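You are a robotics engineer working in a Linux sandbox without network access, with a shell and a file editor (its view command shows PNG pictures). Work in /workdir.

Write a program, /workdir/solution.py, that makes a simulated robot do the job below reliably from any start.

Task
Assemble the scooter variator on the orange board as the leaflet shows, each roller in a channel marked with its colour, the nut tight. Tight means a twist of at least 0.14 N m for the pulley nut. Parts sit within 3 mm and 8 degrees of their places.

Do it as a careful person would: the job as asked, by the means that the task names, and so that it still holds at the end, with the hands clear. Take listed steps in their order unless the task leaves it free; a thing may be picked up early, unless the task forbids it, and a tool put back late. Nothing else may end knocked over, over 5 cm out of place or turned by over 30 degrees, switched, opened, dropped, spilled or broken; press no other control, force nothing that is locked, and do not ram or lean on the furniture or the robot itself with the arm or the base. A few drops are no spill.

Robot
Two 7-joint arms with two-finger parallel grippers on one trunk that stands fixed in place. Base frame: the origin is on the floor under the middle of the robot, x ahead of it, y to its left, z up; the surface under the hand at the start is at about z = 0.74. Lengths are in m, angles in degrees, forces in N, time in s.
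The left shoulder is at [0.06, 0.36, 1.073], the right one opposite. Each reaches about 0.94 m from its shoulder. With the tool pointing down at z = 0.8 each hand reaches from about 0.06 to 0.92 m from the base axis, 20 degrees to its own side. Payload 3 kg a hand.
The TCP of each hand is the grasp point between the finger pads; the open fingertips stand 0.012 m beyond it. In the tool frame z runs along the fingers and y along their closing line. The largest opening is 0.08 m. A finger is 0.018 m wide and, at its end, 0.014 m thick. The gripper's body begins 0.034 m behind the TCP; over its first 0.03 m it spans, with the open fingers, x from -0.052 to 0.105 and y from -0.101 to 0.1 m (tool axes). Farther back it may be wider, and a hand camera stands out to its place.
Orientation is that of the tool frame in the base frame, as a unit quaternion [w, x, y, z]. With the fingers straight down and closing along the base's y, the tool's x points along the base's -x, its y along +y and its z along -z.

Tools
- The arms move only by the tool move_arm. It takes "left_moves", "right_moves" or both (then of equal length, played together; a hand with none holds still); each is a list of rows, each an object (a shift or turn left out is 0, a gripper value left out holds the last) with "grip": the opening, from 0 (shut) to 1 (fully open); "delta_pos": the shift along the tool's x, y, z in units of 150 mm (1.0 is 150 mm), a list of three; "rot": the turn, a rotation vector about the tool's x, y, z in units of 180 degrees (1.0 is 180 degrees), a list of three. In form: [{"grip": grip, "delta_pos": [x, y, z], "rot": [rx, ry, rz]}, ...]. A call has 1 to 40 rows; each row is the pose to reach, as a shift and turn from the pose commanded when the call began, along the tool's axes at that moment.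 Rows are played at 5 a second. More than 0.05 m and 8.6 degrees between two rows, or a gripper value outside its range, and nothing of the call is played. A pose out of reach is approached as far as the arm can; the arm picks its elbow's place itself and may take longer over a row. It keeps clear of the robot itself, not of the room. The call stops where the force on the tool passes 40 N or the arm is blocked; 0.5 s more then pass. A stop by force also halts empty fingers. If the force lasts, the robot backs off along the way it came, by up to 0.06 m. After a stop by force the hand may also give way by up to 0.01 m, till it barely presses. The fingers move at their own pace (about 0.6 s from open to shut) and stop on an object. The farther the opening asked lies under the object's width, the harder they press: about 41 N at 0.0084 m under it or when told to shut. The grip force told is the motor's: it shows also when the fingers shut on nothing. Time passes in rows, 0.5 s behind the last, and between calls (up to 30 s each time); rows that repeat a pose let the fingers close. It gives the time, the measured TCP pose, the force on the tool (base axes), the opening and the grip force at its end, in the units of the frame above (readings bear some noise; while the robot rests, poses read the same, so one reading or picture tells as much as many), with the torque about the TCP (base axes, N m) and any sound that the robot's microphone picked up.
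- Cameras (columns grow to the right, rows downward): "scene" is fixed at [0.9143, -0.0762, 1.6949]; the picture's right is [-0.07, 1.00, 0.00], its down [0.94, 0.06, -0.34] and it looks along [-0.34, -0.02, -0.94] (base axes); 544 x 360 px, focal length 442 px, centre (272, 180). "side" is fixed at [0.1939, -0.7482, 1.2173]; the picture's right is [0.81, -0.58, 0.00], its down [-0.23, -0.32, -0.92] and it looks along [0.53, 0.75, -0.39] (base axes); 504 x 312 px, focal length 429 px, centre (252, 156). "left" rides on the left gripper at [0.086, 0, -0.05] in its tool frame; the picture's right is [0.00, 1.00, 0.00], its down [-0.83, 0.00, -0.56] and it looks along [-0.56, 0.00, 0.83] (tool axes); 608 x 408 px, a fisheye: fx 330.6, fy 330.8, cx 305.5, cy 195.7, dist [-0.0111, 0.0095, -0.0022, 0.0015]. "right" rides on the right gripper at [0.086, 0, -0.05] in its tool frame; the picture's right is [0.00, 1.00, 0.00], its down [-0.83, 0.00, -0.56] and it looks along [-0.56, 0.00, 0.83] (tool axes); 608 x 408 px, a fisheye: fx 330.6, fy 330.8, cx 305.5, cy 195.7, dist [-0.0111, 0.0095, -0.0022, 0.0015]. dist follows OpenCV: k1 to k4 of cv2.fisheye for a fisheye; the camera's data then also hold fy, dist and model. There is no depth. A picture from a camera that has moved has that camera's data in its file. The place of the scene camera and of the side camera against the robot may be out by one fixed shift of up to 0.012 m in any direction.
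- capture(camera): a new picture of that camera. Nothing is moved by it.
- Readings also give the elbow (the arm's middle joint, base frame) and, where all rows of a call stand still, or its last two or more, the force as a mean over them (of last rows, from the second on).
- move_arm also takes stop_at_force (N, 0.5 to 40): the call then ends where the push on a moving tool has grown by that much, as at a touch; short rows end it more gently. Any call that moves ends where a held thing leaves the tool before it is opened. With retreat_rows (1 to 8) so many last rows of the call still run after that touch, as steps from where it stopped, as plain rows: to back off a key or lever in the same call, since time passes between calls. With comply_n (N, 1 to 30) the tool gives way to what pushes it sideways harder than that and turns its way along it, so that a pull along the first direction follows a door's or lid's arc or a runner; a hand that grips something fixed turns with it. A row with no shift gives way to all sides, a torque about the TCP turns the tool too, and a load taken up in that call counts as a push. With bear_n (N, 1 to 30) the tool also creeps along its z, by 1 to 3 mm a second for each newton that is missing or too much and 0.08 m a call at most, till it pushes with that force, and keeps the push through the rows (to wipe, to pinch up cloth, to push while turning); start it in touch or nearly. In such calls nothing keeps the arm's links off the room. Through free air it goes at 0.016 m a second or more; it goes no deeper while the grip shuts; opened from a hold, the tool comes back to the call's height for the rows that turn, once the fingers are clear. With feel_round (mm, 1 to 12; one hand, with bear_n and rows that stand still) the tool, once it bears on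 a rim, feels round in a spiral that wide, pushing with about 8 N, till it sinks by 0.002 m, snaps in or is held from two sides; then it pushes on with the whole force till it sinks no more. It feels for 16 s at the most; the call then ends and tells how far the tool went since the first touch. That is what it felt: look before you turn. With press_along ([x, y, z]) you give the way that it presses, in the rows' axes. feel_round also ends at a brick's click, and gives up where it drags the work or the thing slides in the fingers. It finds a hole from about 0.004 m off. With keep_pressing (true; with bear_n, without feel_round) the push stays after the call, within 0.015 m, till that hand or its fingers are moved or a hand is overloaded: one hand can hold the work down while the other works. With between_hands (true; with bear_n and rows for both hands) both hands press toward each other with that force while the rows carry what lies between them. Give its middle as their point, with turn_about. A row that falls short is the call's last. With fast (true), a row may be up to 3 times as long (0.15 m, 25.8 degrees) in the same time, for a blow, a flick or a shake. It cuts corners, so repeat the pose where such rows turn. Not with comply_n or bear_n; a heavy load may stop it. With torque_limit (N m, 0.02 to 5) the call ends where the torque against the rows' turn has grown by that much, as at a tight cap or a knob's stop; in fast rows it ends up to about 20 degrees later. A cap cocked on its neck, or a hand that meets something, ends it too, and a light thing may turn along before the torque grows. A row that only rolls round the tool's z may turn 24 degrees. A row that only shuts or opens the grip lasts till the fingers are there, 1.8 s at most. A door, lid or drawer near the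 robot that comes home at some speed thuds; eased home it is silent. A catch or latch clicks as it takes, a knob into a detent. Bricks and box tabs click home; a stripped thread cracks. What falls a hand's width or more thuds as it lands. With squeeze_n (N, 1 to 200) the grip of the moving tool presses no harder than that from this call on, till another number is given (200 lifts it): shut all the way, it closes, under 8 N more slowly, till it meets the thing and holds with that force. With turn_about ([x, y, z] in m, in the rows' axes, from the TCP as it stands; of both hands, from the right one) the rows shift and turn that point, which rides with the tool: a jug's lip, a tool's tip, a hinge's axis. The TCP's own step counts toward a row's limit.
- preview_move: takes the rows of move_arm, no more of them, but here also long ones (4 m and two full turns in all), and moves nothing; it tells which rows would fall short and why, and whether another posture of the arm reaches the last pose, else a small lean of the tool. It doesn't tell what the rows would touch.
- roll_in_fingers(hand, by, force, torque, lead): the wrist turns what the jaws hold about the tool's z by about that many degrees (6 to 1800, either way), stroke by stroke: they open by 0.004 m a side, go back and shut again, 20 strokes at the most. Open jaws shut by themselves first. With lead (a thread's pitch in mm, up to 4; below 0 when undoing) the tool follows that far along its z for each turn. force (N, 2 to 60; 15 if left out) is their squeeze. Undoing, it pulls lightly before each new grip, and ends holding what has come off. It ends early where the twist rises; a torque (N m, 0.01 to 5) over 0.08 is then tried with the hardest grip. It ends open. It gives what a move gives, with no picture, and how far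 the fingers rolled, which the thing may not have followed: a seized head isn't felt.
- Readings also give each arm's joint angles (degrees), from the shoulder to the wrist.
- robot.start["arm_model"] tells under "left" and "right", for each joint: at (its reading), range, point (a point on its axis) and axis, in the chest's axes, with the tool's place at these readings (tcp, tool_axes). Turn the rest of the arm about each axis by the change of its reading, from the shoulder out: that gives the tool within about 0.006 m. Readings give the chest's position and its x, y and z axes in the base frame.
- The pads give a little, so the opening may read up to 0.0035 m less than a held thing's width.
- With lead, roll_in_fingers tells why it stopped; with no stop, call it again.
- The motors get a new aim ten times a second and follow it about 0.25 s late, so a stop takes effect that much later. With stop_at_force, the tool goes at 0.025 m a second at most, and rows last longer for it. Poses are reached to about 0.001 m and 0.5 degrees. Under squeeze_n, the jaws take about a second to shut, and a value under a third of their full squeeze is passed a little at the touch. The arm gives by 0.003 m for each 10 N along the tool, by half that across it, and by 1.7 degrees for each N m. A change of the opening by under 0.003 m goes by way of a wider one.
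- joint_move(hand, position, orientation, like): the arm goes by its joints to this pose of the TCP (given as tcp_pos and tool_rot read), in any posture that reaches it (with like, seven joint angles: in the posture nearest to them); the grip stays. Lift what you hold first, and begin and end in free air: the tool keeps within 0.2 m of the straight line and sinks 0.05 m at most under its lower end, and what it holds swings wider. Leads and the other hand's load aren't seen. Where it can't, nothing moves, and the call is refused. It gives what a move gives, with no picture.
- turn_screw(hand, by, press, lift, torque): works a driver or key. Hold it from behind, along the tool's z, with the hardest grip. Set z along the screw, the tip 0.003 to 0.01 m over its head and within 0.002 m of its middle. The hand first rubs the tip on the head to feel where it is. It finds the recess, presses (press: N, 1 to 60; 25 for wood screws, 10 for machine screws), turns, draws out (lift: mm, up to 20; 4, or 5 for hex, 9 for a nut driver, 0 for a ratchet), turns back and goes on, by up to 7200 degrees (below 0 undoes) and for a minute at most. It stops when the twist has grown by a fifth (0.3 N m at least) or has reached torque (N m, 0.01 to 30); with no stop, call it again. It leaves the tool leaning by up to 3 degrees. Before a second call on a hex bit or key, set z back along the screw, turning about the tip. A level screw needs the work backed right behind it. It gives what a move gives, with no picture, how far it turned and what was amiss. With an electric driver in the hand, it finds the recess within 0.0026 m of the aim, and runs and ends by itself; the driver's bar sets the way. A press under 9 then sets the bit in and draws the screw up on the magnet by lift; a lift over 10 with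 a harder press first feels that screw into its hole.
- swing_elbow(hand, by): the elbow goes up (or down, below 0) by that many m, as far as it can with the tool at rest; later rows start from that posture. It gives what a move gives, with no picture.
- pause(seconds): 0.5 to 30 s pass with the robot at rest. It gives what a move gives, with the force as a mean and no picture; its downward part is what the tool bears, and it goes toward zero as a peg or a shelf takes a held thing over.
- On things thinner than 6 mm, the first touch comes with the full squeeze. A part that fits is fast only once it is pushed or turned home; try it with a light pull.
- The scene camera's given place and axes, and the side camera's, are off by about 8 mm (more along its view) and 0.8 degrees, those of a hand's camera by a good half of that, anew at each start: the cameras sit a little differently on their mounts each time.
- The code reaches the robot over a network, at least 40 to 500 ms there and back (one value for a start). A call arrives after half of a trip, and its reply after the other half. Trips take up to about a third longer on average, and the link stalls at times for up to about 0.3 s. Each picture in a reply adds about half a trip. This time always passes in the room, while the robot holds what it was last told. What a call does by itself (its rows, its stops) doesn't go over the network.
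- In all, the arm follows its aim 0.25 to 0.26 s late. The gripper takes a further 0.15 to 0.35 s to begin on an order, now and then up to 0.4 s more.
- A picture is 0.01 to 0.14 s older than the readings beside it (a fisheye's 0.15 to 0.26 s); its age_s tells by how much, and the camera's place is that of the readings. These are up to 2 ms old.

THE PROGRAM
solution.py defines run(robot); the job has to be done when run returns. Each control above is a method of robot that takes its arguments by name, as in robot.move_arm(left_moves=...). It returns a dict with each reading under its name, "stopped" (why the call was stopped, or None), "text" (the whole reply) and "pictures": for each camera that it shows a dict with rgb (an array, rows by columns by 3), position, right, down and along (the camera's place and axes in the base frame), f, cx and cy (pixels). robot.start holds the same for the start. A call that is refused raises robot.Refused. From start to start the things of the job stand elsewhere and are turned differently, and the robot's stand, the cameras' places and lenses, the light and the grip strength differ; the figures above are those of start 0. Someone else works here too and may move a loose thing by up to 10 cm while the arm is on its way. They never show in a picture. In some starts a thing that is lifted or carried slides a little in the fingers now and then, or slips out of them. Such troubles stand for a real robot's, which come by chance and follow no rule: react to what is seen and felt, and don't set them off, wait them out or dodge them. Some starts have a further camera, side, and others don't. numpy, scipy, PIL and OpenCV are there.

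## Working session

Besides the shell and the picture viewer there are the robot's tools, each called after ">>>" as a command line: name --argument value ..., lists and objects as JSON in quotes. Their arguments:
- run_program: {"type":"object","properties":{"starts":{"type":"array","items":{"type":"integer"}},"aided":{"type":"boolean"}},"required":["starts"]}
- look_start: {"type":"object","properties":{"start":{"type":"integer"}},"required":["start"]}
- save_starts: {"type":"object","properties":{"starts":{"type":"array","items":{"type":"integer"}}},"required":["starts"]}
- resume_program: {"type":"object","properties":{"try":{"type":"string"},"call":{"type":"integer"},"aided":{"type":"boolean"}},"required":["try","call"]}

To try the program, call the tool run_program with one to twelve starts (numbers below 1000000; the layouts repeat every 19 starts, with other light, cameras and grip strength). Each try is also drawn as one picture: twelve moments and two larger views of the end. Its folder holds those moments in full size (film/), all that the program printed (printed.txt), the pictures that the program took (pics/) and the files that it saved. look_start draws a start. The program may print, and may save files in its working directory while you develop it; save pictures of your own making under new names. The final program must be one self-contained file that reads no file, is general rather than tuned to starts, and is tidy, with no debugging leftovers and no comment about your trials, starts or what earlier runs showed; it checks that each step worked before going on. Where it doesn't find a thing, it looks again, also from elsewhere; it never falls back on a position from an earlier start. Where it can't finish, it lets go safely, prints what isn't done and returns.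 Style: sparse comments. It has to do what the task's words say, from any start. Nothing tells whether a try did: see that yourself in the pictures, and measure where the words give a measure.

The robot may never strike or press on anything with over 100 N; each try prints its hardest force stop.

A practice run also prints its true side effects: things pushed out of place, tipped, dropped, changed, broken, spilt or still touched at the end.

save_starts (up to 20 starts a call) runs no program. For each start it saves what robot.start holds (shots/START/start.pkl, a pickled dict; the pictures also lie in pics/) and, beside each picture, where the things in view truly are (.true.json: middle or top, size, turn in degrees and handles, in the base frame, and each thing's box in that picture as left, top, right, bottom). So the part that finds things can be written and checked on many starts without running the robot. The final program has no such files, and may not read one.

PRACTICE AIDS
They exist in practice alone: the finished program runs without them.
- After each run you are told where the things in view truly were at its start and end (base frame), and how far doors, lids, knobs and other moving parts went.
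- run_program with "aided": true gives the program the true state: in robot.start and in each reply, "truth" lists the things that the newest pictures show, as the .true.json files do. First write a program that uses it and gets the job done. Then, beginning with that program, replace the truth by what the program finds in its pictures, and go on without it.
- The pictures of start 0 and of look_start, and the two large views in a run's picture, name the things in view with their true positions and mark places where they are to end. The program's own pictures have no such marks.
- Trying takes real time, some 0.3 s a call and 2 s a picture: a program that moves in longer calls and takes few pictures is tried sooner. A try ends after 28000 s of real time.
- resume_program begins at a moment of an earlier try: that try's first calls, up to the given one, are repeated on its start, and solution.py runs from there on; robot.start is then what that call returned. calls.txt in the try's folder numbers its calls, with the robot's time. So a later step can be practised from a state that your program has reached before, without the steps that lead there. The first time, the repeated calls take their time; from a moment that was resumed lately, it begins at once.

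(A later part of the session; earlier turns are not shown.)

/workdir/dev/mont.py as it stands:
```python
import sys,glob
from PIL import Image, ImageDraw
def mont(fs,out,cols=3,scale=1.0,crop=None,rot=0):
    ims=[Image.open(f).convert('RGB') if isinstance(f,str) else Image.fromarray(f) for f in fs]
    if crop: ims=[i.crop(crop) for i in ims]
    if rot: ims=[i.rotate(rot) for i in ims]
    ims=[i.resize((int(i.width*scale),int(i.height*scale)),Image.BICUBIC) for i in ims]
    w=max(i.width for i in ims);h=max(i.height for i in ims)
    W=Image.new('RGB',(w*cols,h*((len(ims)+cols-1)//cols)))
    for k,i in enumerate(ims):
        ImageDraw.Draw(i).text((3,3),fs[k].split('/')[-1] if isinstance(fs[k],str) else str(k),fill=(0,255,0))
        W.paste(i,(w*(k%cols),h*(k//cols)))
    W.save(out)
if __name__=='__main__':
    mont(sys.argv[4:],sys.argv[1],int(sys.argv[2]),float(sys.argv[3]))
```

```bash
cd /workdir && ls -la . dev dev/src runs
```

```text
.:
total 40
drwxr-xr-x  7 agent agent 4096 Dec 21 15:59 .
drwxr-xr-x 22 root  root  4096 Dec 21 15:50 ..
drwxr-xr-x  3 agent agent 4096 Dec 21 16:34 dev
drwxr-xr-x  2 agent agent 4096 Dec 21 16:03 pics
drwxr-xr-x 20 agent agent 4096 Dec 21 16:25 runs
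drwxr-xr-x 21 agent agent 4096 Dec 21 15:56 shots
-rw-r--r--  1 agent agent 3794 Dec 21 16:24 solution.py
drwxr-xr-x  3 agent agent 4096 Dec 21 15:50 start0

dev:
total 56
drwxr-xr-x 3 agent agent 4096 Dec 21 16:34 .
drwxr-xr-x 7 agent agent 4096 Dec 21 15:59 ..
-rw-r--r-- 1 agent agent 1899 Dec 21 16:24 base0.py
-rw-r--r-- 1 agent agent 1507 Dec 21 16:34 lib.py
-rw-r--r-- 1 agent agent 2440 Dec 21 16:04 m1.py
-rw-r--r-- 1 agent agent 2752 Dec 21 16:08 m2.py
-rw-r--r-- 1 agent agent  873 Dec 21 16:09 m3.py
-rw-r--r-- 1 agent agent 1347 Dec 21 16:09 m4.py
-rw-r--r-- 1 agent agent 1313 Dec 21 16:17 m5.py
-rw-r--r-- 1 agent agent 3356 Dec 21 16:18 m6.py
-rw-r--r-- 1 agent agent 3604 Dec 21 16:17 meas.py
-rw-r--r-- 1 agent agent  793 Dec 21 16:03 mont.py
drwxr-xr-x 2 agent agent 4096 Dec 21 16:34 src
-rw-r--r-- 1 agent agent  937 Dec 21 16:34 t1.py

dev/src:
total 36
drwxr-xr-x 2 agent agent  4096 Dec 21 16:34 .
drwxr-xr-x 3 agent agent  4096 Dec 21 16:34 ..
-rw-r--r-- 1 agent agent 10271 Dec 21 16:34 1_geometry.py
-rw-r--r-- 1 agent agent 13535 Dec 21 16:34 2_vision.py

runs:
total 80
drwxr-xr-x 20 agent agent 4096 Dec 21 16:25 .
drwxr-xr-x  7 agent agent 4096 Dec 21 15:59 ..
drwxr-xr-x  4 agent agent 4096 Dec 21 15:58 002_start10
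drwxr-xr-x  4 agent agent 4096 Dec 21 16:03 003_start10
drwxr-xr-x  4 agent agent 4096 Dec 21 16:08 004_start10
drwxr-xr-x  4 agent agent 4096 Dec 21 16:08 004_start2
drwxr-xr-x  4 agent agent 4096 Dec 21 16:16 005_start2
drwxr-xr-x  4 agent agent 4096 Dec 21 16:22 006_start18
drwxr-xr-x  4 agent agent 4096 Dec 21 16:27 007_start0
drwxr-xr-x  4 agent agent 4096 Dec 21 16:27 007_start1
drwxr-xr-x  4 agent agent 4096 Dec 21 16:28 007_start11
drwxr-xr-x  4 agent agent 4096 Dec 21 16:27 007_start12
drwxr-xr-x  4 agent agent 4096 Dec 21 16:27 007_start15
drwxr-xr-x  4 agent agent 4096 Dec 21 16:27 007_start16
drwxr-xr-x  4 agent agent 4096 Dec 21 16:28 007_start17
drwxr-xr-x  4 agent agent 4096 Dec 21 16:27 007_start29
drwxr-xr-x  4 agent agent 4096 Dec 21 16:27 007_start3
drwxr-xr-x  4 agent agent 4096 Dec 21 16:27 007_start5
drwxr-xr-x  4 agent agent 4096 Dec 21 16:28 007_start7
drwxr-xr-x  4 agent agent 4096 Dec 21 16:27 007_start9
```

```bash
cd /workdir && cat dev/src/1_geometry.py dev/src/2_vision.py
```

```text
"""Assembles a scooter variator: rollers, sleeve, slide guides, ramp plate, washer and nut.

Every part is found in the hand cameras' pictures by fitting its edges, and is checked in the
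fingers and again in its seat. Poses are 4 x 4 matrices in metres; shapes are drawn in millimetres.
"""
import re
from functools import cached_property

import cv2
import numpy as np

MM = 0.001
X, Y, Z = EYE = np.eye(3)
TABLE = 0.74
BOARD_TOP = TABLE + 0.012


def unit(v):
    return v / np.maximum(np.linalg.norm(v, axis=-1, keepdims=True), 1e-12)


def rotation(vector):
    return cv2.Rodrigues(np.array(vector, float))[0]


def rotation_vector(R):
    return cv2.Rodrigues(np.array(R, float))[0].ravel()


def turn(axis, degrees):
    return rotation(np.asarray(axis) * np.radians(degrees))


def frame(R=EYE, p=(0, 0, 0)):
    T = np.eye(4)
    T[:3, :3], T[:3, 3] = R, p
    return T


def shifted(T, by):
    return frame(T[:3, :3], T[:3, 3] + by)


def inverse(T):
    return frame(T[:3, :3].T, -T[:3, :3].T @ T[:3, 3])


def apply(T, points):
    return points @ T[:3, :3].T + T[:3, 3]


def distance(A, B):
    return np.linalg.norm(A[:3, 3] - B[:3, 3])


def angle(a, b):
    return np.degrees(np.arccos(np.clip(unit(a) @ unit(b), -1, 1)))


def swing(a, b):
    """The smallest rotation that takes direction a to direction b."""
    return turn(unit(np.cross(a, b)), angle(a, b))


def grid(*axes):
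    return np.stack(np.meshgrid(*axes, indexing="ij"), -1).reshape(-1, len(axes))


def span(low, high, step):
    return np.linspace(low, high, int(np.ceil((high - low) / step)) + 1)


# ---------------------------------------------------------------- shapes

class Tube:
    def __init__(self, inner, outer, bottom, top):
        self.inner, self.outer, self.bottom, self.top = inner * MM, outer * MM, bottom * MM, top * MM

    def blocks(self, points, eye, grow):
        d = eye - points
        dz = np.where(np.abs(d[:, 2]) < 1e-9, 1e-9, d[:, 2])
        a, b = (self.bottom - grow - points[:, 2]) / dz, (self.top + grow - points[:, 2]) / dz
        near, far = np.maximum(np.minimum(a, b), 0), np.minimum(np.maximum(a, b), 1)
        p, d = points[:, :2], d[:, :2]
        closest = np.clip(-(p * d).sum(1) / ((d * d).sum(1) + 1e-12), near, far)
        least, first, last = (np.hypot(*(p + d * t[:, None]).T) for t in (closest, near, far))
        return (near < far) & (least < self.outer + grow) & (np.maximum(first, last) > self.inner - grow)

    def cloud(self, step):
        rings = [(r, z) for r in span(self.inner, self.outer, step) for z in (self.bottom, self.top)]
        rings += [(self.outer, z) for z in span(self.bottom, self.top, step)]
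        angles = [span(0, 2 * np.pi, step / max(r, step)) for r, _ in rings]
        return np.vstack([np.c_[r * np.cos(a), r * np.sin(a), np.full(len(a), z)]
                          for (r, z), a in zip(rings, angles)])


class Box:
    def __init__(self, xs, ys, zs, yaw=0):
        self.low, self.high = np.sort(np.array([xs, ys, zs], float), axis=1).T * MM
        self.R = turn(Z, yaw)

    def blocks(self, points, eye, grow):
        p, d = points @ self.R, (eye - points) @ self.R
        d = np.where(np.abs(d) < 1e-9, 1e-9, d)
        a, b = (self.low - grow - p) / d, (self.high + grow - p) / d
        return np.maximum(np.minimum(a, b).max(1), 0) < np.minimum(np.maximum(a, b).min(1), 1)

    def cloud(self, step):
        axes = [span(low, high, step) for low, high in zip(self.low, self.high)]
        faces = [grid(*[a[[0, -1]] if i == k else a for i, a in enumerate(axes)]) for k in range(3)]
        return np.vstack(faces) @ self.R.T


def line(a, b, step=2.5):
    """Edge samples as rows of (point, tangent)."""
    a, b = np.array(a, float), np.array(b, float)
    n = max(2, round(np.linalg.norm(b - a) / step))
    s = (np.arange(n)[:, None] + 0.75) / (n + 0.5)
    return np.hstack([(a + (b - a) * s) * MM, np.tile(unit(b - a), (n, 1))])


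def circle(r, z, step=2.5):
    a = np.linspace(0, 2 * np.pi, round(2 * np.pi * r / step), endpoint=False)
    return np.c_[r * MM * np.cos(a), r * MM * np.sin(a), np.full(len(a), z * MM), -np.sin(a), np.cos(a), 0 * a]


def polygon(corners, z, step=2.5):
    return np.vstack([line((*a, z), (*b, z), step) for a, b in zip(corners, corners[1:] + corners[:1])])


def prism(corners, bottom, top):
    uprights = [line((*c, bottom), (*c, top)) for c in corners]
    return np.vstack([polygon(corners, bottom), polygon(corners, top)] + uprights)


def placed(edges, T):
    return np.hstack([apply(T, edges[:, :3]), edges[:, 3:] @ T[:3, :3].T])


def around(edges, yaws):
    return np.vstack([placed(np.vstack(edges), frame(turn(Z, yaw))) for yaw in yaws])


class Shape:
    """Solids for sight lines and clearance, sharp edges, and barrels (radius, bottom, top) for outlines."""

    def __init__(self, solids, edges=(np.zeros((0, 6)),), barrels=()):
        self.solids, self.edges, self.barrels = solids, np.vstack(edges), barrels

    @cached_property
    def cloud(self):
        return np.vstack([s.cloud(1.2 * MM) for s in self.solids]).astype(np.float32)

    @cached_property
    def sparse_cloud(self):
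        return np.vstack([s.cloud(4 * MM) for s in self.solids])

    @cached_property
    def radius(self):
        return np.linalg.norm(self.sparse_cloud, axis=1).max()

    def hides(self, pose, points, eye, grow):
        back = inverse(pose)
        points, eye = apply(back, points), apply(back, eye)
        hidden = np.zeros(len(points), bool)
        for solid in self.solids:
            hidden |= solid.blocks(points, eye, grow)
        return hidden

    def outline(self, pose, eye):
        """The edges that the shape itself leaves in sight of the eye, in the base frame."""
        local = apply(inverse(pose), eye)
        edges = [self.edges]
        for r, bottom, top in self.barrels:
            if np.hypot(*local[:2]) > 2 * r * MM:
                for side in (1, -1):
                    a = np.arctan2(local[1], local[0]) + side * np.arccos(r * MM / np.hypot(*local[:2]))
                    edges.append(line((r * np.cos(a), r * np.sin(a), bottom), (r * np.cos(a), r * np.sin(a), top)))
        edges = placed(np.vstack(edges), pose)
        return edges[~self.hides(pose, edges[:, :3], eye, -0.15 * MM)]


def ring(inner, outer, half):
    edges = [circle(r, z) for r in (inner, outer) for z in (-half, half)]
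    return Shape([Tube(inner, outer, -half, half)], edges, [(outer, -half, half)])


THIRDS = (0, 120, 240)
SIXTHS = range(30, 390, 60)
MARK = frame(turn(Y, -37.6), (53 * MM, 0, 63.3 * MM))
SHAFT_TOP = 104 * MM


def pulley_shape():
    """The origin is under the middle of the stand, and x points to the rib that is square to it."""
    channel = [placed(circle(4.6, 0), MARK)]
    rib = [line((43, -7.2, 73), (43, 7.2, 73), 4), line((52, 0, 90), (64, 0, 90), 4)]
    for s in (1, -1):
        channel += [line((20, s * 10.2, 60), (48, s * 10.2, 60), 4), line((50, s * 10.2, 61), (61, s * 10.2, 69.3), 4)]
        rib += [line((44, s * 7.2, 72), (64, s * 7.2, 72), 4)]
        rib += [line((r, s * 2.1, 73), (r, s * 2.1, 87), 4) for r in (51, 64)]
    edges = [circle(64.9, 70, 4), circle(61.9, 70, 4), circle(19, 62, 4), circle(13.3, 62, 4), circle(5.3, 104, 3),
             around(channel, SIXTHS), around(rib, THIRDS),
             polygon([(65, 65), (-65, 65), (-65, -65), (65, -65)], 14, 8)]
    solids = [Box((-65, 65), (-65, 65), (0, 14)), Tube(0, 64.9, 40, 60), Tube(61.9, 64.9, 60, 70),
              Tube(13.3, 19, 60, 62), Tube(0, 6.9, 60, 102.5), Tube(0, 5.3, 102.5, 104)]
    for yaw in THIRDS:
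        solids += [Box((43, 64), (-7.2, 7.2), (60, 72), yaw), Box((51, 64), (-2.1, 2.1), (72, 88.5), yaw)]
    return Shape(solids, edges, [(6.9, 64, 100)])


def guide_shape():
    """The slot opens toward +x."""
    corners = [(-6.6, -7.2), (6.6, -7.2), (6.6, -2.7), (-0.9, -2.7), (-0.9, 2.7), (6.6, 2.7), (6.6, 7.2), (-6.6, 7.2)]
    solids = [Box((-6.6, -0.9), (-7.2, 7.2), (-7.5, 7.5))]
    solids += [Box((-6.6, 6.6), (s * 2.7, s * 7.2), (-7.5, 7.5)) for s in (1, -1)]
    return Shape(solids, [prism(corners, -7.5, 7.5)])


def plate_shape():
    """The origin is in the middle of the underside, and x points to a notch."""
    rim = circle(58.5, 3, 4)
    bearing = np.degrees(np.arctan2(rim[:, 1], rim[:, 0]))
    notch = [line((43.9, -7.8, 3), (43.9, 7.8, 3), 2)] + [line((43.9, y, 3), (55.5, y, 3), 2) for y in (-7.8, 7.8)]
    edges = [rim[np.abs((bearing + 60) % 120 - 60) > 11], around(notch, THIRDS), circle(14.7, 13), circle(7.3, 13)]
    return Shape([Tube(7.3, 58.5, 0, 3), Tube(7.3, 14.7, 3, 13)], edges, [(14.7, 4, 12)])


def nut_shape():
    """x points to a corner."""
    corners = [(10.85 * np.cos(a), 10.85 * np.sin(a)) for a in np.arange(6) * np.pi / 3]
    return Shape([Tube(7.05, 9.5, -5.4, 5.4)] + [Box((7.05, 9.4), (-5.4, 5.4), (-5.4, 5.4), yaw) for yaw in SIXTHS],
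                 [prism(corners, -5.4, 5.4), circle(7.05, 5.4), circle(7.05, -5.4)])


def board_shape():
    """The origin is in the middle of the top face, the long side runs along y; with its pegs, rails and cradles."""
    solids = [Box((-90, -80), (-130, -120), (0, 14)), Box((-89, -81), (-254, -246), (0, 5)),
              Box((-104, -66), (-194.5, -185.5), (0, 9))]
    solids += [Box((3, 87), (y - 3, y + 3), (0, 9)) for y in (-200, -150)]
    solids += [Box((x + s - 2.5, x + s + 2.5), (y - 11, y + 11), (0, 3))
               for x in (-70, 0) for y in (129, 187, 245) for s in (-10, 10)]
    return Shape(solids, [polygon(BOARD_CORNERS, 0, 8)])


BOARD_CORNERS = [(135, 290), (-135, 290), (-135, -290), (135, -290)]
PULLEY, GUIDE, PLATE, NUT, BOARD = pulley_shape(), guide_shape(), plate_shape(), nut_shape(), board_shape()
ROLLER, SLEEVE, WASHER = ring(4.5, 11.5, 9), ring(7.9, 12, 22), ring(7.7, 14.4, 1.5)


def fingers(gap):
    half = gap / MM / 2
    return Shape([box for s in (1, -1) for box in (
        Box((-9, 9), (s * half, s * (half + 14)), (-7, 12)),
        Box((-10, 10), (s * half, s * (half + 20)), (-18, -7)),
        Box((-10.5, 10.5), (s * (half + 4), s * (half + 27)), (-36, -18)))])


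class Body:
    def __init__(self, shape, pose):
        self.shape, self.pose = shape, pose

    @property
    def place(self):
        return self.pose[:3, 3]


# ---------------------------------------------------------------- pictures

NOMINAL_MOUNT = frame(np.array([[0, -0.8269, -0.5624], [1, 0, 0], [0, -0.5624, 0.8269]]), (0.086, 0, -0.05))
BINS = 8
LOOSE = np.array([0.01, 0.01, 0.01, 0.3, 0.3, 0.3])


class View:
    """A hand camera's picture. Its mount is shared with the arm, so a later calibration holds for it too."""

    def __init__(self, picture, tool, gap, mount):
        self.rgb = np.ascontiguousarray(picture["rgb"][..., :3])
        self.focal = np.array([picture["f"], picture.get("fy", picture["f"])])
        self.centre = np.array([picture["cx"], picture["cy"]])
        self.dist = picture.get("dist")
        self.size = np.array(self.rgb.shape[1::-1])
        self.tool, self.mount = tool, mount
        self.fingers = Body(fingers(gap), tool)

    @property
    def camera(self):
        return self.tool @ self.mount

    @property
    def eye(self):
        return self.camera[:3, 3]

    def pixels(self, local):
        r = np.hypot(local[..., 0], local[..., 1]) + 1e-12
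        theta = np.arctan2(r, local[..., 2])
        if self.dist is None:
            bent = np.tan(np.minimum(theta, 1.5))
        else:
            bent = theta * np.polyval([*self.dist[::-1], 1], np.minimum(theta * theta, 2))
        return local[..., :2] * (bent / r)[..., None] * self.focal + self.centre

    def project(self, points):
        return self.pixels(apply(inverse(self.camera), points))

    def sees(self, points, others=(), border=4):
        uv = self.project(points)
        seen = ((uv > border) & (uv < self.size - 1 - border)).all(1)
        eye = self.eye
        if seen.any():
            seen &= ~self.fingers.shape.hides(self.tool, points, eye, 0.6 * MM)
            middle = points.mean(0)
            extent = np.linalg.norm(points - middle, axis=1).max()
            for body in others:
                if np.linalg.norm(np.cross(body.place - eye, unit(middle - eye))) < body.shape.radius + extent:
                    seen &= ~body.shape.hides(body.pose, points, eye, -0.3 * MM)
        return seen

    def sample(self, uv, image=None):
        uv = np.asarray(uv, np.float32)
        return cv2.remap(self.rgb if image is None else image, uv[..., 0], uv[..., 1], cv2.INTER_LINEAR,
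                         borderMode=cv2.BORDER_REPLICATE)

    def colours(self, points):
        return self.sample(self.project(points)[None])[0].astype(float)

    @cached_property
    def unhidden(self):
        """A mask of the pixels that don't show the fingers."""
        mask = np.full(self.rgb.shape[:2], 255, np.uint8)
        for solid in self.fingers.shape.solids:
            corners = self.project(apply(self.tool, grid(*np.c_[solid.low - 2 * MM, solid.high + 2 * MM])))
            cv2.fillConvexPoly(mask, cv2.convexHull(np.clip(corners, -2000, 2000).astype(np.int32)), 0)
        mask[[0, -1]] = mask[:, [0, -1]] = 0
        return mask

    @cached_property
    def responses(self):
        """For each of BINS directions, how clearly an edge with that normal passes near each pixel."""
        image = cv2.GaussianBlur(self.rgb.astype(np.float32), (0, 0), 0.7)
        level = cv2.blur(image.max(2), (5, 5))[..., None] + 25
        gx, gy = (cv2.Sobel(image, cv2.CV_32F, *d, scale=1 / 8) / level for d in ((1, 0), (0, 1)))
        xx, xy, yy = (gx * gx).sum(2), (gx * gy).sum(2), (gy * gy).sum(2)
        strength = np.sqrt(xx + yy) + 1e-6
        crest = np.clip(3 * strength / cv2.dilate(strength, np.ones((3, 3))) - 1.7, 0, 1)
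        weight = crest / (strength + 0.04) / strength
        maps = []
        for a in np.arange(BINS) * 2 * np.pi / BINS:
            agreement = np.maximum((xx - yy) * np.cos(a) + 2 * xy * np.sin(a) - 0.4 * strength ** 2, 0) / 0.6
            response = cv2.dilate((255 * agreement * weight).astype(np.uint8), np.ones((3, 3)))
            maps.append(cv2.GaussianBlur(response, (0, 0), 0.8))
        return np.array(maps)

    def normals(self, edges):
        uv = self.project(edges[:, :3])
        along = unit(self.project(edges[:, :3] + edges[:, 3:] * 1e-4) - uv)
        return uv, np.c_[-along[:, 1], along[:, 0]]

    def edge_offsets(self, uv, normal, width):
        """How far along each normal the picture has an edge, in pixels, and how clear it is (0 to 1)."""
        steps = np.arange(-width - 1.5, width + 1.51, 0.5)
        path = uv[:, None] + steps[:, None] * normal[:, None]
        along = np.c_[normal[:, 1], -normal[:, 0]][:, None]
        image = self.rgb.astype(np.float32)
        left, middle, right = (self.sample(path + k * along, image) for k in (-1, 0, 1))
        profile = (left + middle + right) / 3
        level = (profile[:, 3:] + profile[:, :-3]).max(2) / 2 + 25
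        slope = np.linalg.norm(profile[:, 3:] - profile[:, :-3], axis=2) / 1.5
        sideways = np.linalg.norm((right - left)[:, 2:-1] + (right - left)[:, 1:-2], axis=2) / 4
        clear = np.maximum(slope - sideways, 0) / level
        clear = (clear ** 2 / (clear ** 2 + 0.03 ** 2))[:, 1:-1]
        steps = (steps[3:] + steps[:-3])[1:-1] / 2
        before, here, after = slope[:, :-2], slope[:, 1:-1], slope[:, 2:]
        merit = (here >= before) * (here >= after) * clear * np.exp(-0.5 * (steps / width) ** 2)
        best = np.arange(len(uv)), merit.argmax(1)
        bend = np.minimum(before[best] - 2 * here[best] + after[best], -1e-6)
        offset = steps[best[1]] + np.clip(0.25 * (before[best] - after[best]) / bend, -0.25, 0.25)
        return offset, clear[best] * (merit[best] > 0)


class Fit:
    """A pose, the share of its visible edges that the pictures show, and how many edge samples were visible."""

    def __init__(self, pose, quality=0.0, count=0):
        self.pose, self.quality, self.count = pose, quality, count

    @property
    def evidence(self):
        return (self.quality - 0.3) * self.count


def visible_edges(shape, pose, view, others):
    edges = shape.outline(pose, view.eye)
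    edges = edges[np.abs((unit(edges[:, :3] - view.eye) * edges[:, 3:]).sum(1)) < 0.95]
    return edges[view.sees(edges[:, :3], others)] if len(edges) else edges


def refine(shape, start, views, others=(), widths=(4, 2.5, 1.5, 1.5), spread=LOOSE, axes=EYE):
    """Moves the shape onto the pictures' edges; spread says how far it may stray from start, along the axes."""
    x, pose, fit = np.zeros(6), start, Fit(start)
    for width in widths:
        slopes, offsets, weights = [], [], []
        for view in views:
            edges = visible_edges(shape, pose, view, others)
            if len(edges) < 4:
                continue
            uv, normal = view.normals(edges)
            offset, weight = view.edge_offsets(uv, normal, width)
            pull = np.stack([((view.project(edges[:, :3] + 1e-4 * a) - uv) * normal).sum(1) for a in axes.T], 1) / 1e-4
            slopes.append(np.hstack([pull, np.cross((edges[:, :3] - pose[:3, 3]) @ axes, pull)]))
            offsets.append(offset)
            weights.append(weight)
        if not slopes:
            return Fit(pose)
        J, offset, weight = np.vstack(slopes), np.concatenate(offsets), np.concatenate(weights)
        step = np.zeros(6)
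        for scale in (width, width / 2, width / 3, width / 3):
            w = weight / (1 + ((offset - J @ step) / scale) ** 2) ** 2
            step = np.linalg.solve((J.T * w) @ J + np.diag(spread ** -2), (J.T * w) @ offset - x / spread ** 2)
        x += step
        pose = frame(rotation(axes @ step[3:]) @ pose[:3, :3], start[:3, 3] + axes @ x[:3])
        fit = Fit(pose, np.mean(weight * np.exp(-0.5 * ((offset - J @ step) / 0.8) ** 2)), len(offset))
    return fit


def scan(shape, poses, shifts, views, others=(), keep=3, thin=1):
    """Tries each pose at each shift and returns the few that meet the most edges."""
    poses = list(poses)
    scores = np.zeros((len(poses), len(shifts)), np.float32)
    for view in views:
        place = poses[0][:3, 3]
        moves = np.round(view.project(place + shifts) - view.project(place)).astype(np.int32)
        moves = moves[:, 1] * view.size[0] + moves[:, 0]
        outlines = [shape.outline(pose, view.eye)[::thin] for pose in poses]
        owner = np.repeat(np.arange(len(poses)), [len(o) for o in outlines])
        edges = np.vstack(outlines)
        seen = view.sees(edges[:, :3], others)
        if not seen.any():
            continue
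        uv, normal = view.normals(edges[seen])
        bins = np.round(np.arctan2(normal[:, 1], normal[:, 0]) / np.pi * BINS).astype(np.int32) % BINS
        uv = np.round(uv).astype(np.int32)
        index = (bins * view.size[1] + uv[:, 1]) * view.size[0] + uv[:, 0]
        for k in range(len(poses)):
            mine = index[owner[seen] == k]
            scores[k] += view.responses.take(mine[:, None] + moves, mode="clip").sum(0) / 255 - 0.25 * len(mine)
    order = np.argsort(-scores.max(1))[:keep]
    return [shifted(poses[k], shifts[scores[k].argmax()]) for k in order]


def best_fit(shape, poses, views, others=(), **options):
    return max((refine(shape, pose, views, others, **options) for pose in poses), key=lambda fit: fit.evidence)


class Sheet:
    """A level grid over the table, to lay pictures out on."""

    def __init__(self, low, high, step):
        self.low, self.step = np.array(low, float), step
        self.xs, self.ys = (np.arange(a, b, step) for a, b in zip(low, high))
        self.shape = len(self.xs), len(self.ys)

    def pixels(self, view, z):
        points = grid(self.xs, self.ys, [z])
        uv = view.project(points).reshape(*self.shape, 2)
        return uv, (view.sample(uv, view.unhidden) > 250).astype(np.float32)

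    def peaks(self, values, apart, count):
        size = 2 * round(apart / self.step) + 1
        rows, columns = np.nonzero((values == cv2.dilate(values, np.ones((size, size)))) & (values > 0))
        order = np.argsort(-values[rows, columns])[:count]
        return [(np.array([self.xs[i], self.ys[j]]), values[i, j]) for i, j in zip(rows[order], columns[order])]


WORKSPACE = (0.26, -0.62), (1.0, 0.62)


def find_discs(views, radius, z, count, area=WORKSPACE):
    """The likeliest middles of level circles of that radius at that height."""
    sheet = Sheet(*area, 2 * MM)
    n = round(radius / sheet.step) + 5
    u, v = np.mgrid[-n:n + 1, -n:n + 1].astype(np.float32)
    band = np.exp(-0.5 * ((np.hypot(u, v) - radius / sheet.step) / 1.5) ** 2)
    bearing = 2 * np.arctan2(v, u)
    total = np.zeros(sheet.shape, np.float32)
    for view in views:
        uv, seen = sheet.pixels(view, z)
        image = view.sample(uv, cv2.GaussianBlur(view.rgb, (0, 0), 0.8)).astype(np.float32)
        level = cv2.blur(image.max(2), (5, 5))[..., None] + 25
        gu, gv = (cv2.Sobel(image, cv2.CV_32F, *d, scale=1 / 8) / level for d in ((0, 1), (1, 0)))
        weight = cv2.erode(seen, np.ones((3, 3))) / ((gu * gu + gv * gv).sum(2) + 0.05 ** 2)
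        total += cv2.filter2D((gu * gu - gv * gv).sum(2) * weight, -1, band * np.cos(bearing))
        total += cv2.filter2D(2 * (gu * gv).sum(2) * weight, -1, band * np.sin(bearing))
    return [np.append(xy, z) for xy, _ in sheet.peaks(total, 0.02, count)]


def nearby(place, reach):
    return place[:2] - reach, place[:2] + reach


def clearest(views, place, count, others=()):
    """The views that show a place best."""
    probes = place + np.vstack([EYE, -EYE[:2]]) * 8 * MM
    views = [v for v in views if v.sees(probes, others, border=10).mean() > 0.7]
    return sorted(views, key=lambda v: np.linalg.norm(v.eye - place))[:count]


def level_shifts(reach, step, heights=(0,)):
    return grid(span(-reach, reach, step), span(-reach, reach, step), heights)


def find_pulley(views, shape=PULLEY, others=(), area=WORKSPACE):
    best = Fit(np.eye(4))
    for rim in find_discs(views, 63.5 * MM, BOARD_TOP + 68 * MM, 3, area):
        near = clearest(views, rim, 2, others) or views[-2:]
        poses = [frame(turn(Z, yaw), rim - 68 * MM * Z) for yaw in range(0, 120, 5)]
        starts = scan(shape, poses, level_shifts(8 * MM, 2 * MM, (-6 * MM, 2 * MM)), near, others, keep=3, thin=2)
        fit = best_fit(shape, starts, near, others, widths=(8, 6, 4, 3, 2, 1.5), spread=LOOSE * 2)
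        sixths = [fit.pose @ frame(turn(Z, yaw)) for yaw in range(0, 360, 60)]
        fit = best_fit(shape, sixths, near, others, widths=(2, 1.5))
        if fit.count > 100 and fit.quality > best.quality:
            best = fit
        if best.quality > 0.5:
            break
    return best


def calibrate(mount, views, poses):
    """Corrects the camera's mount so that the pulley, as fitted in each view alone, stands in one place.

    Returns the pulley's pose and the largest error that remains, in pixels.
    """
    marks = np.vstack([circle(60, 66, 60)[:, :3], [[0, 0, 0.1], [0, 0, 0.05]]])
    seen = [view.project(apply(pose, marks)) for view, pose in zip(views, poses)]
    pose = poses[-1]

    def nudged(T, x):
        return T @ frame(rotation(x[3:]), x[:3])

    def errors(x):
        points = apply(nudged(pose, x[6:]), marks)
        cameras = [view.tool @ nudged(mount, x[:6]) for view in views]
        return np.concatenate([(v.pixels(apply(inverse(c), points)) - uv).ravel() for v, c, uv in zip(views, cameras, seen)])

    x = np.zeros(12)
    for _ in range(6):
        e = errors(x)
        J = np.stack([(errors(x + 1e-5 * d) - e) / 1e-5 for d in np.eye(12)], 1)
        x -= np.linalg.solve(J.T @ J + 100 * np.diag([1] * 6 + [0] * 6), J.T @ e)
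    return nudged(mount, x[:6]), nudged(pose, x[6:]), np.abs(errors(x)).max()
```

```bash
cd /workdir && cat dev/lib.py dev/t1.py dev/base0.py solution.py
```

```text
import glob,pickle,sys,time
sys.path.insert(0,'/workdir/dev')
for f in sorted(glob.glob('/workdir/dev/src/*.py')): exec(compile(open(f).read(),f,'exec'),globals())
from mont import mont
np.set_printoptions(precision=2,suppress=True,linewidth=170)
cv2.setNumThreads(1)
def qR(q):
    w,x,y,z=np.array(q)/np.linalg.norm(q)
    return np.array([[1-2*(y*y+z*z),2*(x*y-w*z),2*(x*z+w*y)],[2*(x*y+w*z),1-2*(x*x+z*z),2*(y*z-w*x)],[2*(x*z-w*y),2*(y*z+w*x),1-2*(x*x+y*y)]])
def load(run):
    o=pickle.load(open(f'/workdir/runs/{run}/out.pkl','rb')); M={h:NOMINAL_MOUNT.copy() for h in('left','right')}; V=[]
    for e in o:
        n,h,r,p=e[:4]
        v=View(p,frame(qR(r[h+'_tool_rot']),r[h+'_tcp_pos']),r[h+'_finger_gap'],M[h]); v.name=n; v.hand=h; v.truth=e[4] if len(e)>4 else r.get('truth'); V.append(v)
    return V,M
def overlay(view,bodies,scale=2,box=None,others=()):
    im=cv2.resize(view.rgb,None,fx=scale,fy=scale,interpolation=cv2.INTER_CUBIC)
    for b in bodies:
        e=visible_edges(b.shape,b.pose,view,others)
        if len(e):
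            for u in view.project(e[:,:3]): cv2.circle(im,tuple(np.round((u+.5)*scale-.5).astype(int).tolist()),1,(0,255,0),-1)
    if box:
        c=(view.project(bodies[0].place)*scale).astype(int); b=box*scale; im=cv2.copyMakeBorder(im,2*b,2*b,2*b,2*b,cv2.BORDER_CONSTANT); c=np.clip(c,-b,view.size*scale+b)+2*b
        im=im[c[1]-b:c[1]+b,c[0]-b:c[0]+b]
    return np.ascontiguousarray(im[::-1,::-1])
def yawof(T): return np.degrees(np.arctan2(T[1,0],T[0,0]))
from lib import *
for st in (0,1,3,5,7,9,11,12,15,16,17,29):
    V,M=load(f'007_start{st}'); t=time.time()
    for h in M:
        S=[v for v in V if v.hand==h and v.name=='survey']; C=[v for v in V if v.hand==h and v.name=='calib']
        f0=find_pulley(S)
        T=[t for t in C[-1].truth if t['name']=='variator pulley'][0]
        fs=[find_pulley([v],area=nearby(np.array(T['centre']),0.15)) for v in C]
        ref=fs[-1].pose
        ps=[min((f.pose@frame(turn(Z,a)) for a in THIRDS),key=lambda p:angle(p[:3,0],ref[:3,0])) for f in fs]
        m,p,e=calibrate(M[h],C,ps); M[h][:]=m
        f=refine(PULLEY,p,C)
        print(st,h,f'{f0.quality:.2f}',np.round((f0.pose[:2,3]-T['centre'][:2])*1000),np.array([f.quality for f in fs]),np.array([(yawof(f.pose)-T['yaw'])%360 for f in fs]).round(),f'err {e:.2f} q {f.quality:.2f}',apply(p,np.array([0,0,0.052]))*1000,T['centre'],f'tilt {angle(p[:3,2],Z):.1f}',f'{time.time()-t:.1f}s')
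import time, pickle, os
import numpy as np
import cv2
from scipy.spatial.transform import Rotation as Rot

def quat_R(q):
    return Rot.from_quat([q[1], q[2], q[3], q[0]]).as_matrix()
def Rz(a): return Rot.from_euler('z', a, degrees=True).as_matrix()
def Ry(a): return Rot.from_euler('y', a, degrees=True).as_matrix()
def Rx(a): return Rot.from_euler('x', a, degrees=True).as_matrix()
DOWN = np.diag([-1., 1, -1])
CAM = np.array([0.086, 0, -0.05]); ALONG=np.array([-0.5628,0,0.8266])

class Bot:
    def __init__(s, robot):
        s.r = robot; s.last = robot.start
    def pose(s, h):
        return np.array(s.last[h+'_tcp_pos']), quat_R(s.last[h+'_tool_rot'])
    def go(s, h, p, R=None, grip=None, step=0.045, astep=8.0, hold=0, **kw):
        while True:
            p0, R0 = s.pose(h)
            if R is None: R = R0
            d = R0.T @ (np.array(p) - p0); rv = Rot.from_matrix(R0.T @ R).as_rotvec(degrees=True)
            n = max(1, int(np.ceil(max(np.linalg.norm(d)/step, np.linalg.norm(rv)/astep))))
            rows = []
            for i in range(1, min(n, 40-hold)+1):
                row = {'delta_pos': list(d*i/n/0.15), 'rot': list(rv*i/n/180)}
                if grip is not None: row['grip'] = grip
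                rows.append(row)
            rows += [rows[-1]]*hold
            s.last = s.r.move_arm(**{h+'_moves': rows}, **kw)
            if n <= 40-hold or s.last['stopped']: return s.last
    def view(s, h, target, dist, R):
        p = np.array(target) - R @ ALONG * dist - R @ CAM
        s.go(h, p, R)
        return s.r.capture(camera=h)
class B2(Bot):
    def __init__(s,r):
        super().__init__(r); s.cmd={h:Bot.pose(s,h) for h in('left','right')}
    def pose(s,h): return s.cmd[h]
    def go(s,h,p,R=None,**kw):
        if R is None: R=s.cmd[h][1]
        r=super().go(h,p,R,**kw); s.cmd[h]=Bot.pose(s,h) if r['stopped'] else (np.array(p,float),R); return r
import time, pickle, os
import numpy as np
import cv2
from scipy.spatial.transform import Rotation as Rot

def quat_R(q):
    return Rot.from_quat([q[1], q[2], q[3], q[0]]).as_matrix()
def Rz(a): return Rot.from_euler('z', a, degrees=True).as_matrix()
def Ry(a): return Rot.from_euler('y', a, degrees=True).as_matrix()
def Rx(a): return Rot.from_euler('x', a, degrees=True).as_matrix()
DOWN = np.diag([-1., 1, -1])
CAM = np.array([0.086, 0, -0.05]); ALONG=np.array([-0.5628,0,0.8266])

class Bot:
    def __init__(s, robot):
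        s.r = robot; s.last = robot.start
    def pose(s, h):
        return np.array(s.last[h+'_tcp_pos']), quat_R(s.last[h+'_tool_rot'])
    def go(s, h, p, R=None, grip=None, step=0.045, astep=8.0, hold=0, **kw):
        while True:
            p0, R0 = s.pose(h)
            if R is None: R = R0
            d = R0.T @ (np.array(p) - p0); rv = Rot.from_matrix(R0.T @ R).as_rotvec(degrees=True)
            n = max(1, int(np.ceil(max(np.linalg.norm(d)/step, np.linalg.norm(rv)/astep))))
            rows = []
            for i in range(1, min(n, 40-hold)+1):
                row = {'delta_pos': list(d*i/n/0.15), 'rot': list(rv*i/n/180)}
                if grip is not None: row['grip'] = grip
                rows.append(row)
            rows += [rows[-1]]*hold
            s.last = s.r.move_arm(**{h+'_moves': rows}, **kw)
            if n <= 40-hold or s.last['stopped']: return s.last
    def view(s, h, target, dist, R):
        p = np.array(target) - R @ ALONG * dist - R @ CAM
        s.go(h, p, R)
        return s.r.capture(camera=h)
class B2(Bot):
    def __init__(s,r):
        super().__init__(r); s.cmd={h:Bot.pose(s,h) for h in('left','right')}
    def pose(s,h): return s.cmd[h]
    def go(s,h,p,R=None,**kw):
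        if R is None: R=s.cmd[h][1]
        r=super().go(h,p,R,**kw); s.cmd[h]=Bot.pose(s,h) if r['stopped'] else (np.array(p,float),R); return r
def run(robot):
    b = B2(robot); out=[]; t0=time.time()
    T=[t for t in robot.start['truth'] if t['name']=='variator pulley'][0]
    C=np.array(T['centre']); C[2]+=0.012
    def snap(h,name):
        r=robot.capture(camera=h); out.append((name,h,b.last,r['pictures'][h],r['truth']))
    def park(h,s): b.go(h,[0.40,s*0.46,1.06],DOWN,grip=0)
    park('right',-1)
    for h,s in (('left',1),('right',-1)):
        for x,y,tilt in ((0.45,0.33,20),(0.63,0.31,15),(0.63,0.08,15),(0.45,0.08,20)):
            R=Ry(tilt)@DOWN
            b.go(h,np.array([x,s*y,1.06])-R@CAM,R,grip=0,hold=3); snap(h,'survey')
        sh=np.array([0.06,s*0.36]); d=C[:2]-sh; head=np.degrees(np.arctan2(d[1],d[0])); far=np.linalg.norm(d)
        for yaw,tilt,dist in ((s*50,10,0.22),(0,-12,0.19),(-s*85,0,0.21),(-s*150,5,0.22)):
            R=Rz(head+yaw)@Ry(tilt)@DOWN
            p=C-R@ALONG*dist-R@CAM
            over=np.linalg.norm(p[:2]-sh)-0.75
            if over>0: p[:2]-=d/far*over
            b.go(h,p,R,hold=3); snap(h,'calib')
        b.go(h,[0.5,s*0.3,1.03],Rz(-s*70)@DOWN); park(h,s)
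    pickle.dump(out,open('out.pkl','wb')); print(round(time.time()-t0))
    rng=np.random.default_rng(int(C[0]*1e4)); log=[]
    h='right'
    for k in range(3):
        p=np.array([rng.uniform(.55,.72),rng.uniform(-.15,.05),0.97]); R=Rz(rng.uniform(-20,120))@DOWN
        def L(n,tgt):
            q,Q=Bot.pose(b,h); log.append((n,(q-tgt)*1000,(b.cmd[h][0]-tgt)*1000,Rot.from_matrix(Q@R.T).as_rotvec(degrees=True)))
        b.go(h,p,R,hold=3); L('big',p)
        p=p-[0,0,0.02]; b.go(h,p,step=0.01,hold=2); L('down',p)
        for i in range(3):
            e=p-Bot.pose(b,h)[0]; b.go(h,b.cmd[h][0]+e*(1,0.6,0)[k],hold=1); L(f'fix{k}',p)
        off=b.cmd[h][0]-p
        for i in range(3):
            p=p-[0,0,0.005]; b.go(h,p+off,step=0.003,stop_at_force=6); L('step',p)
    pickle.dump(log,open('log.pkl','wb'))
```

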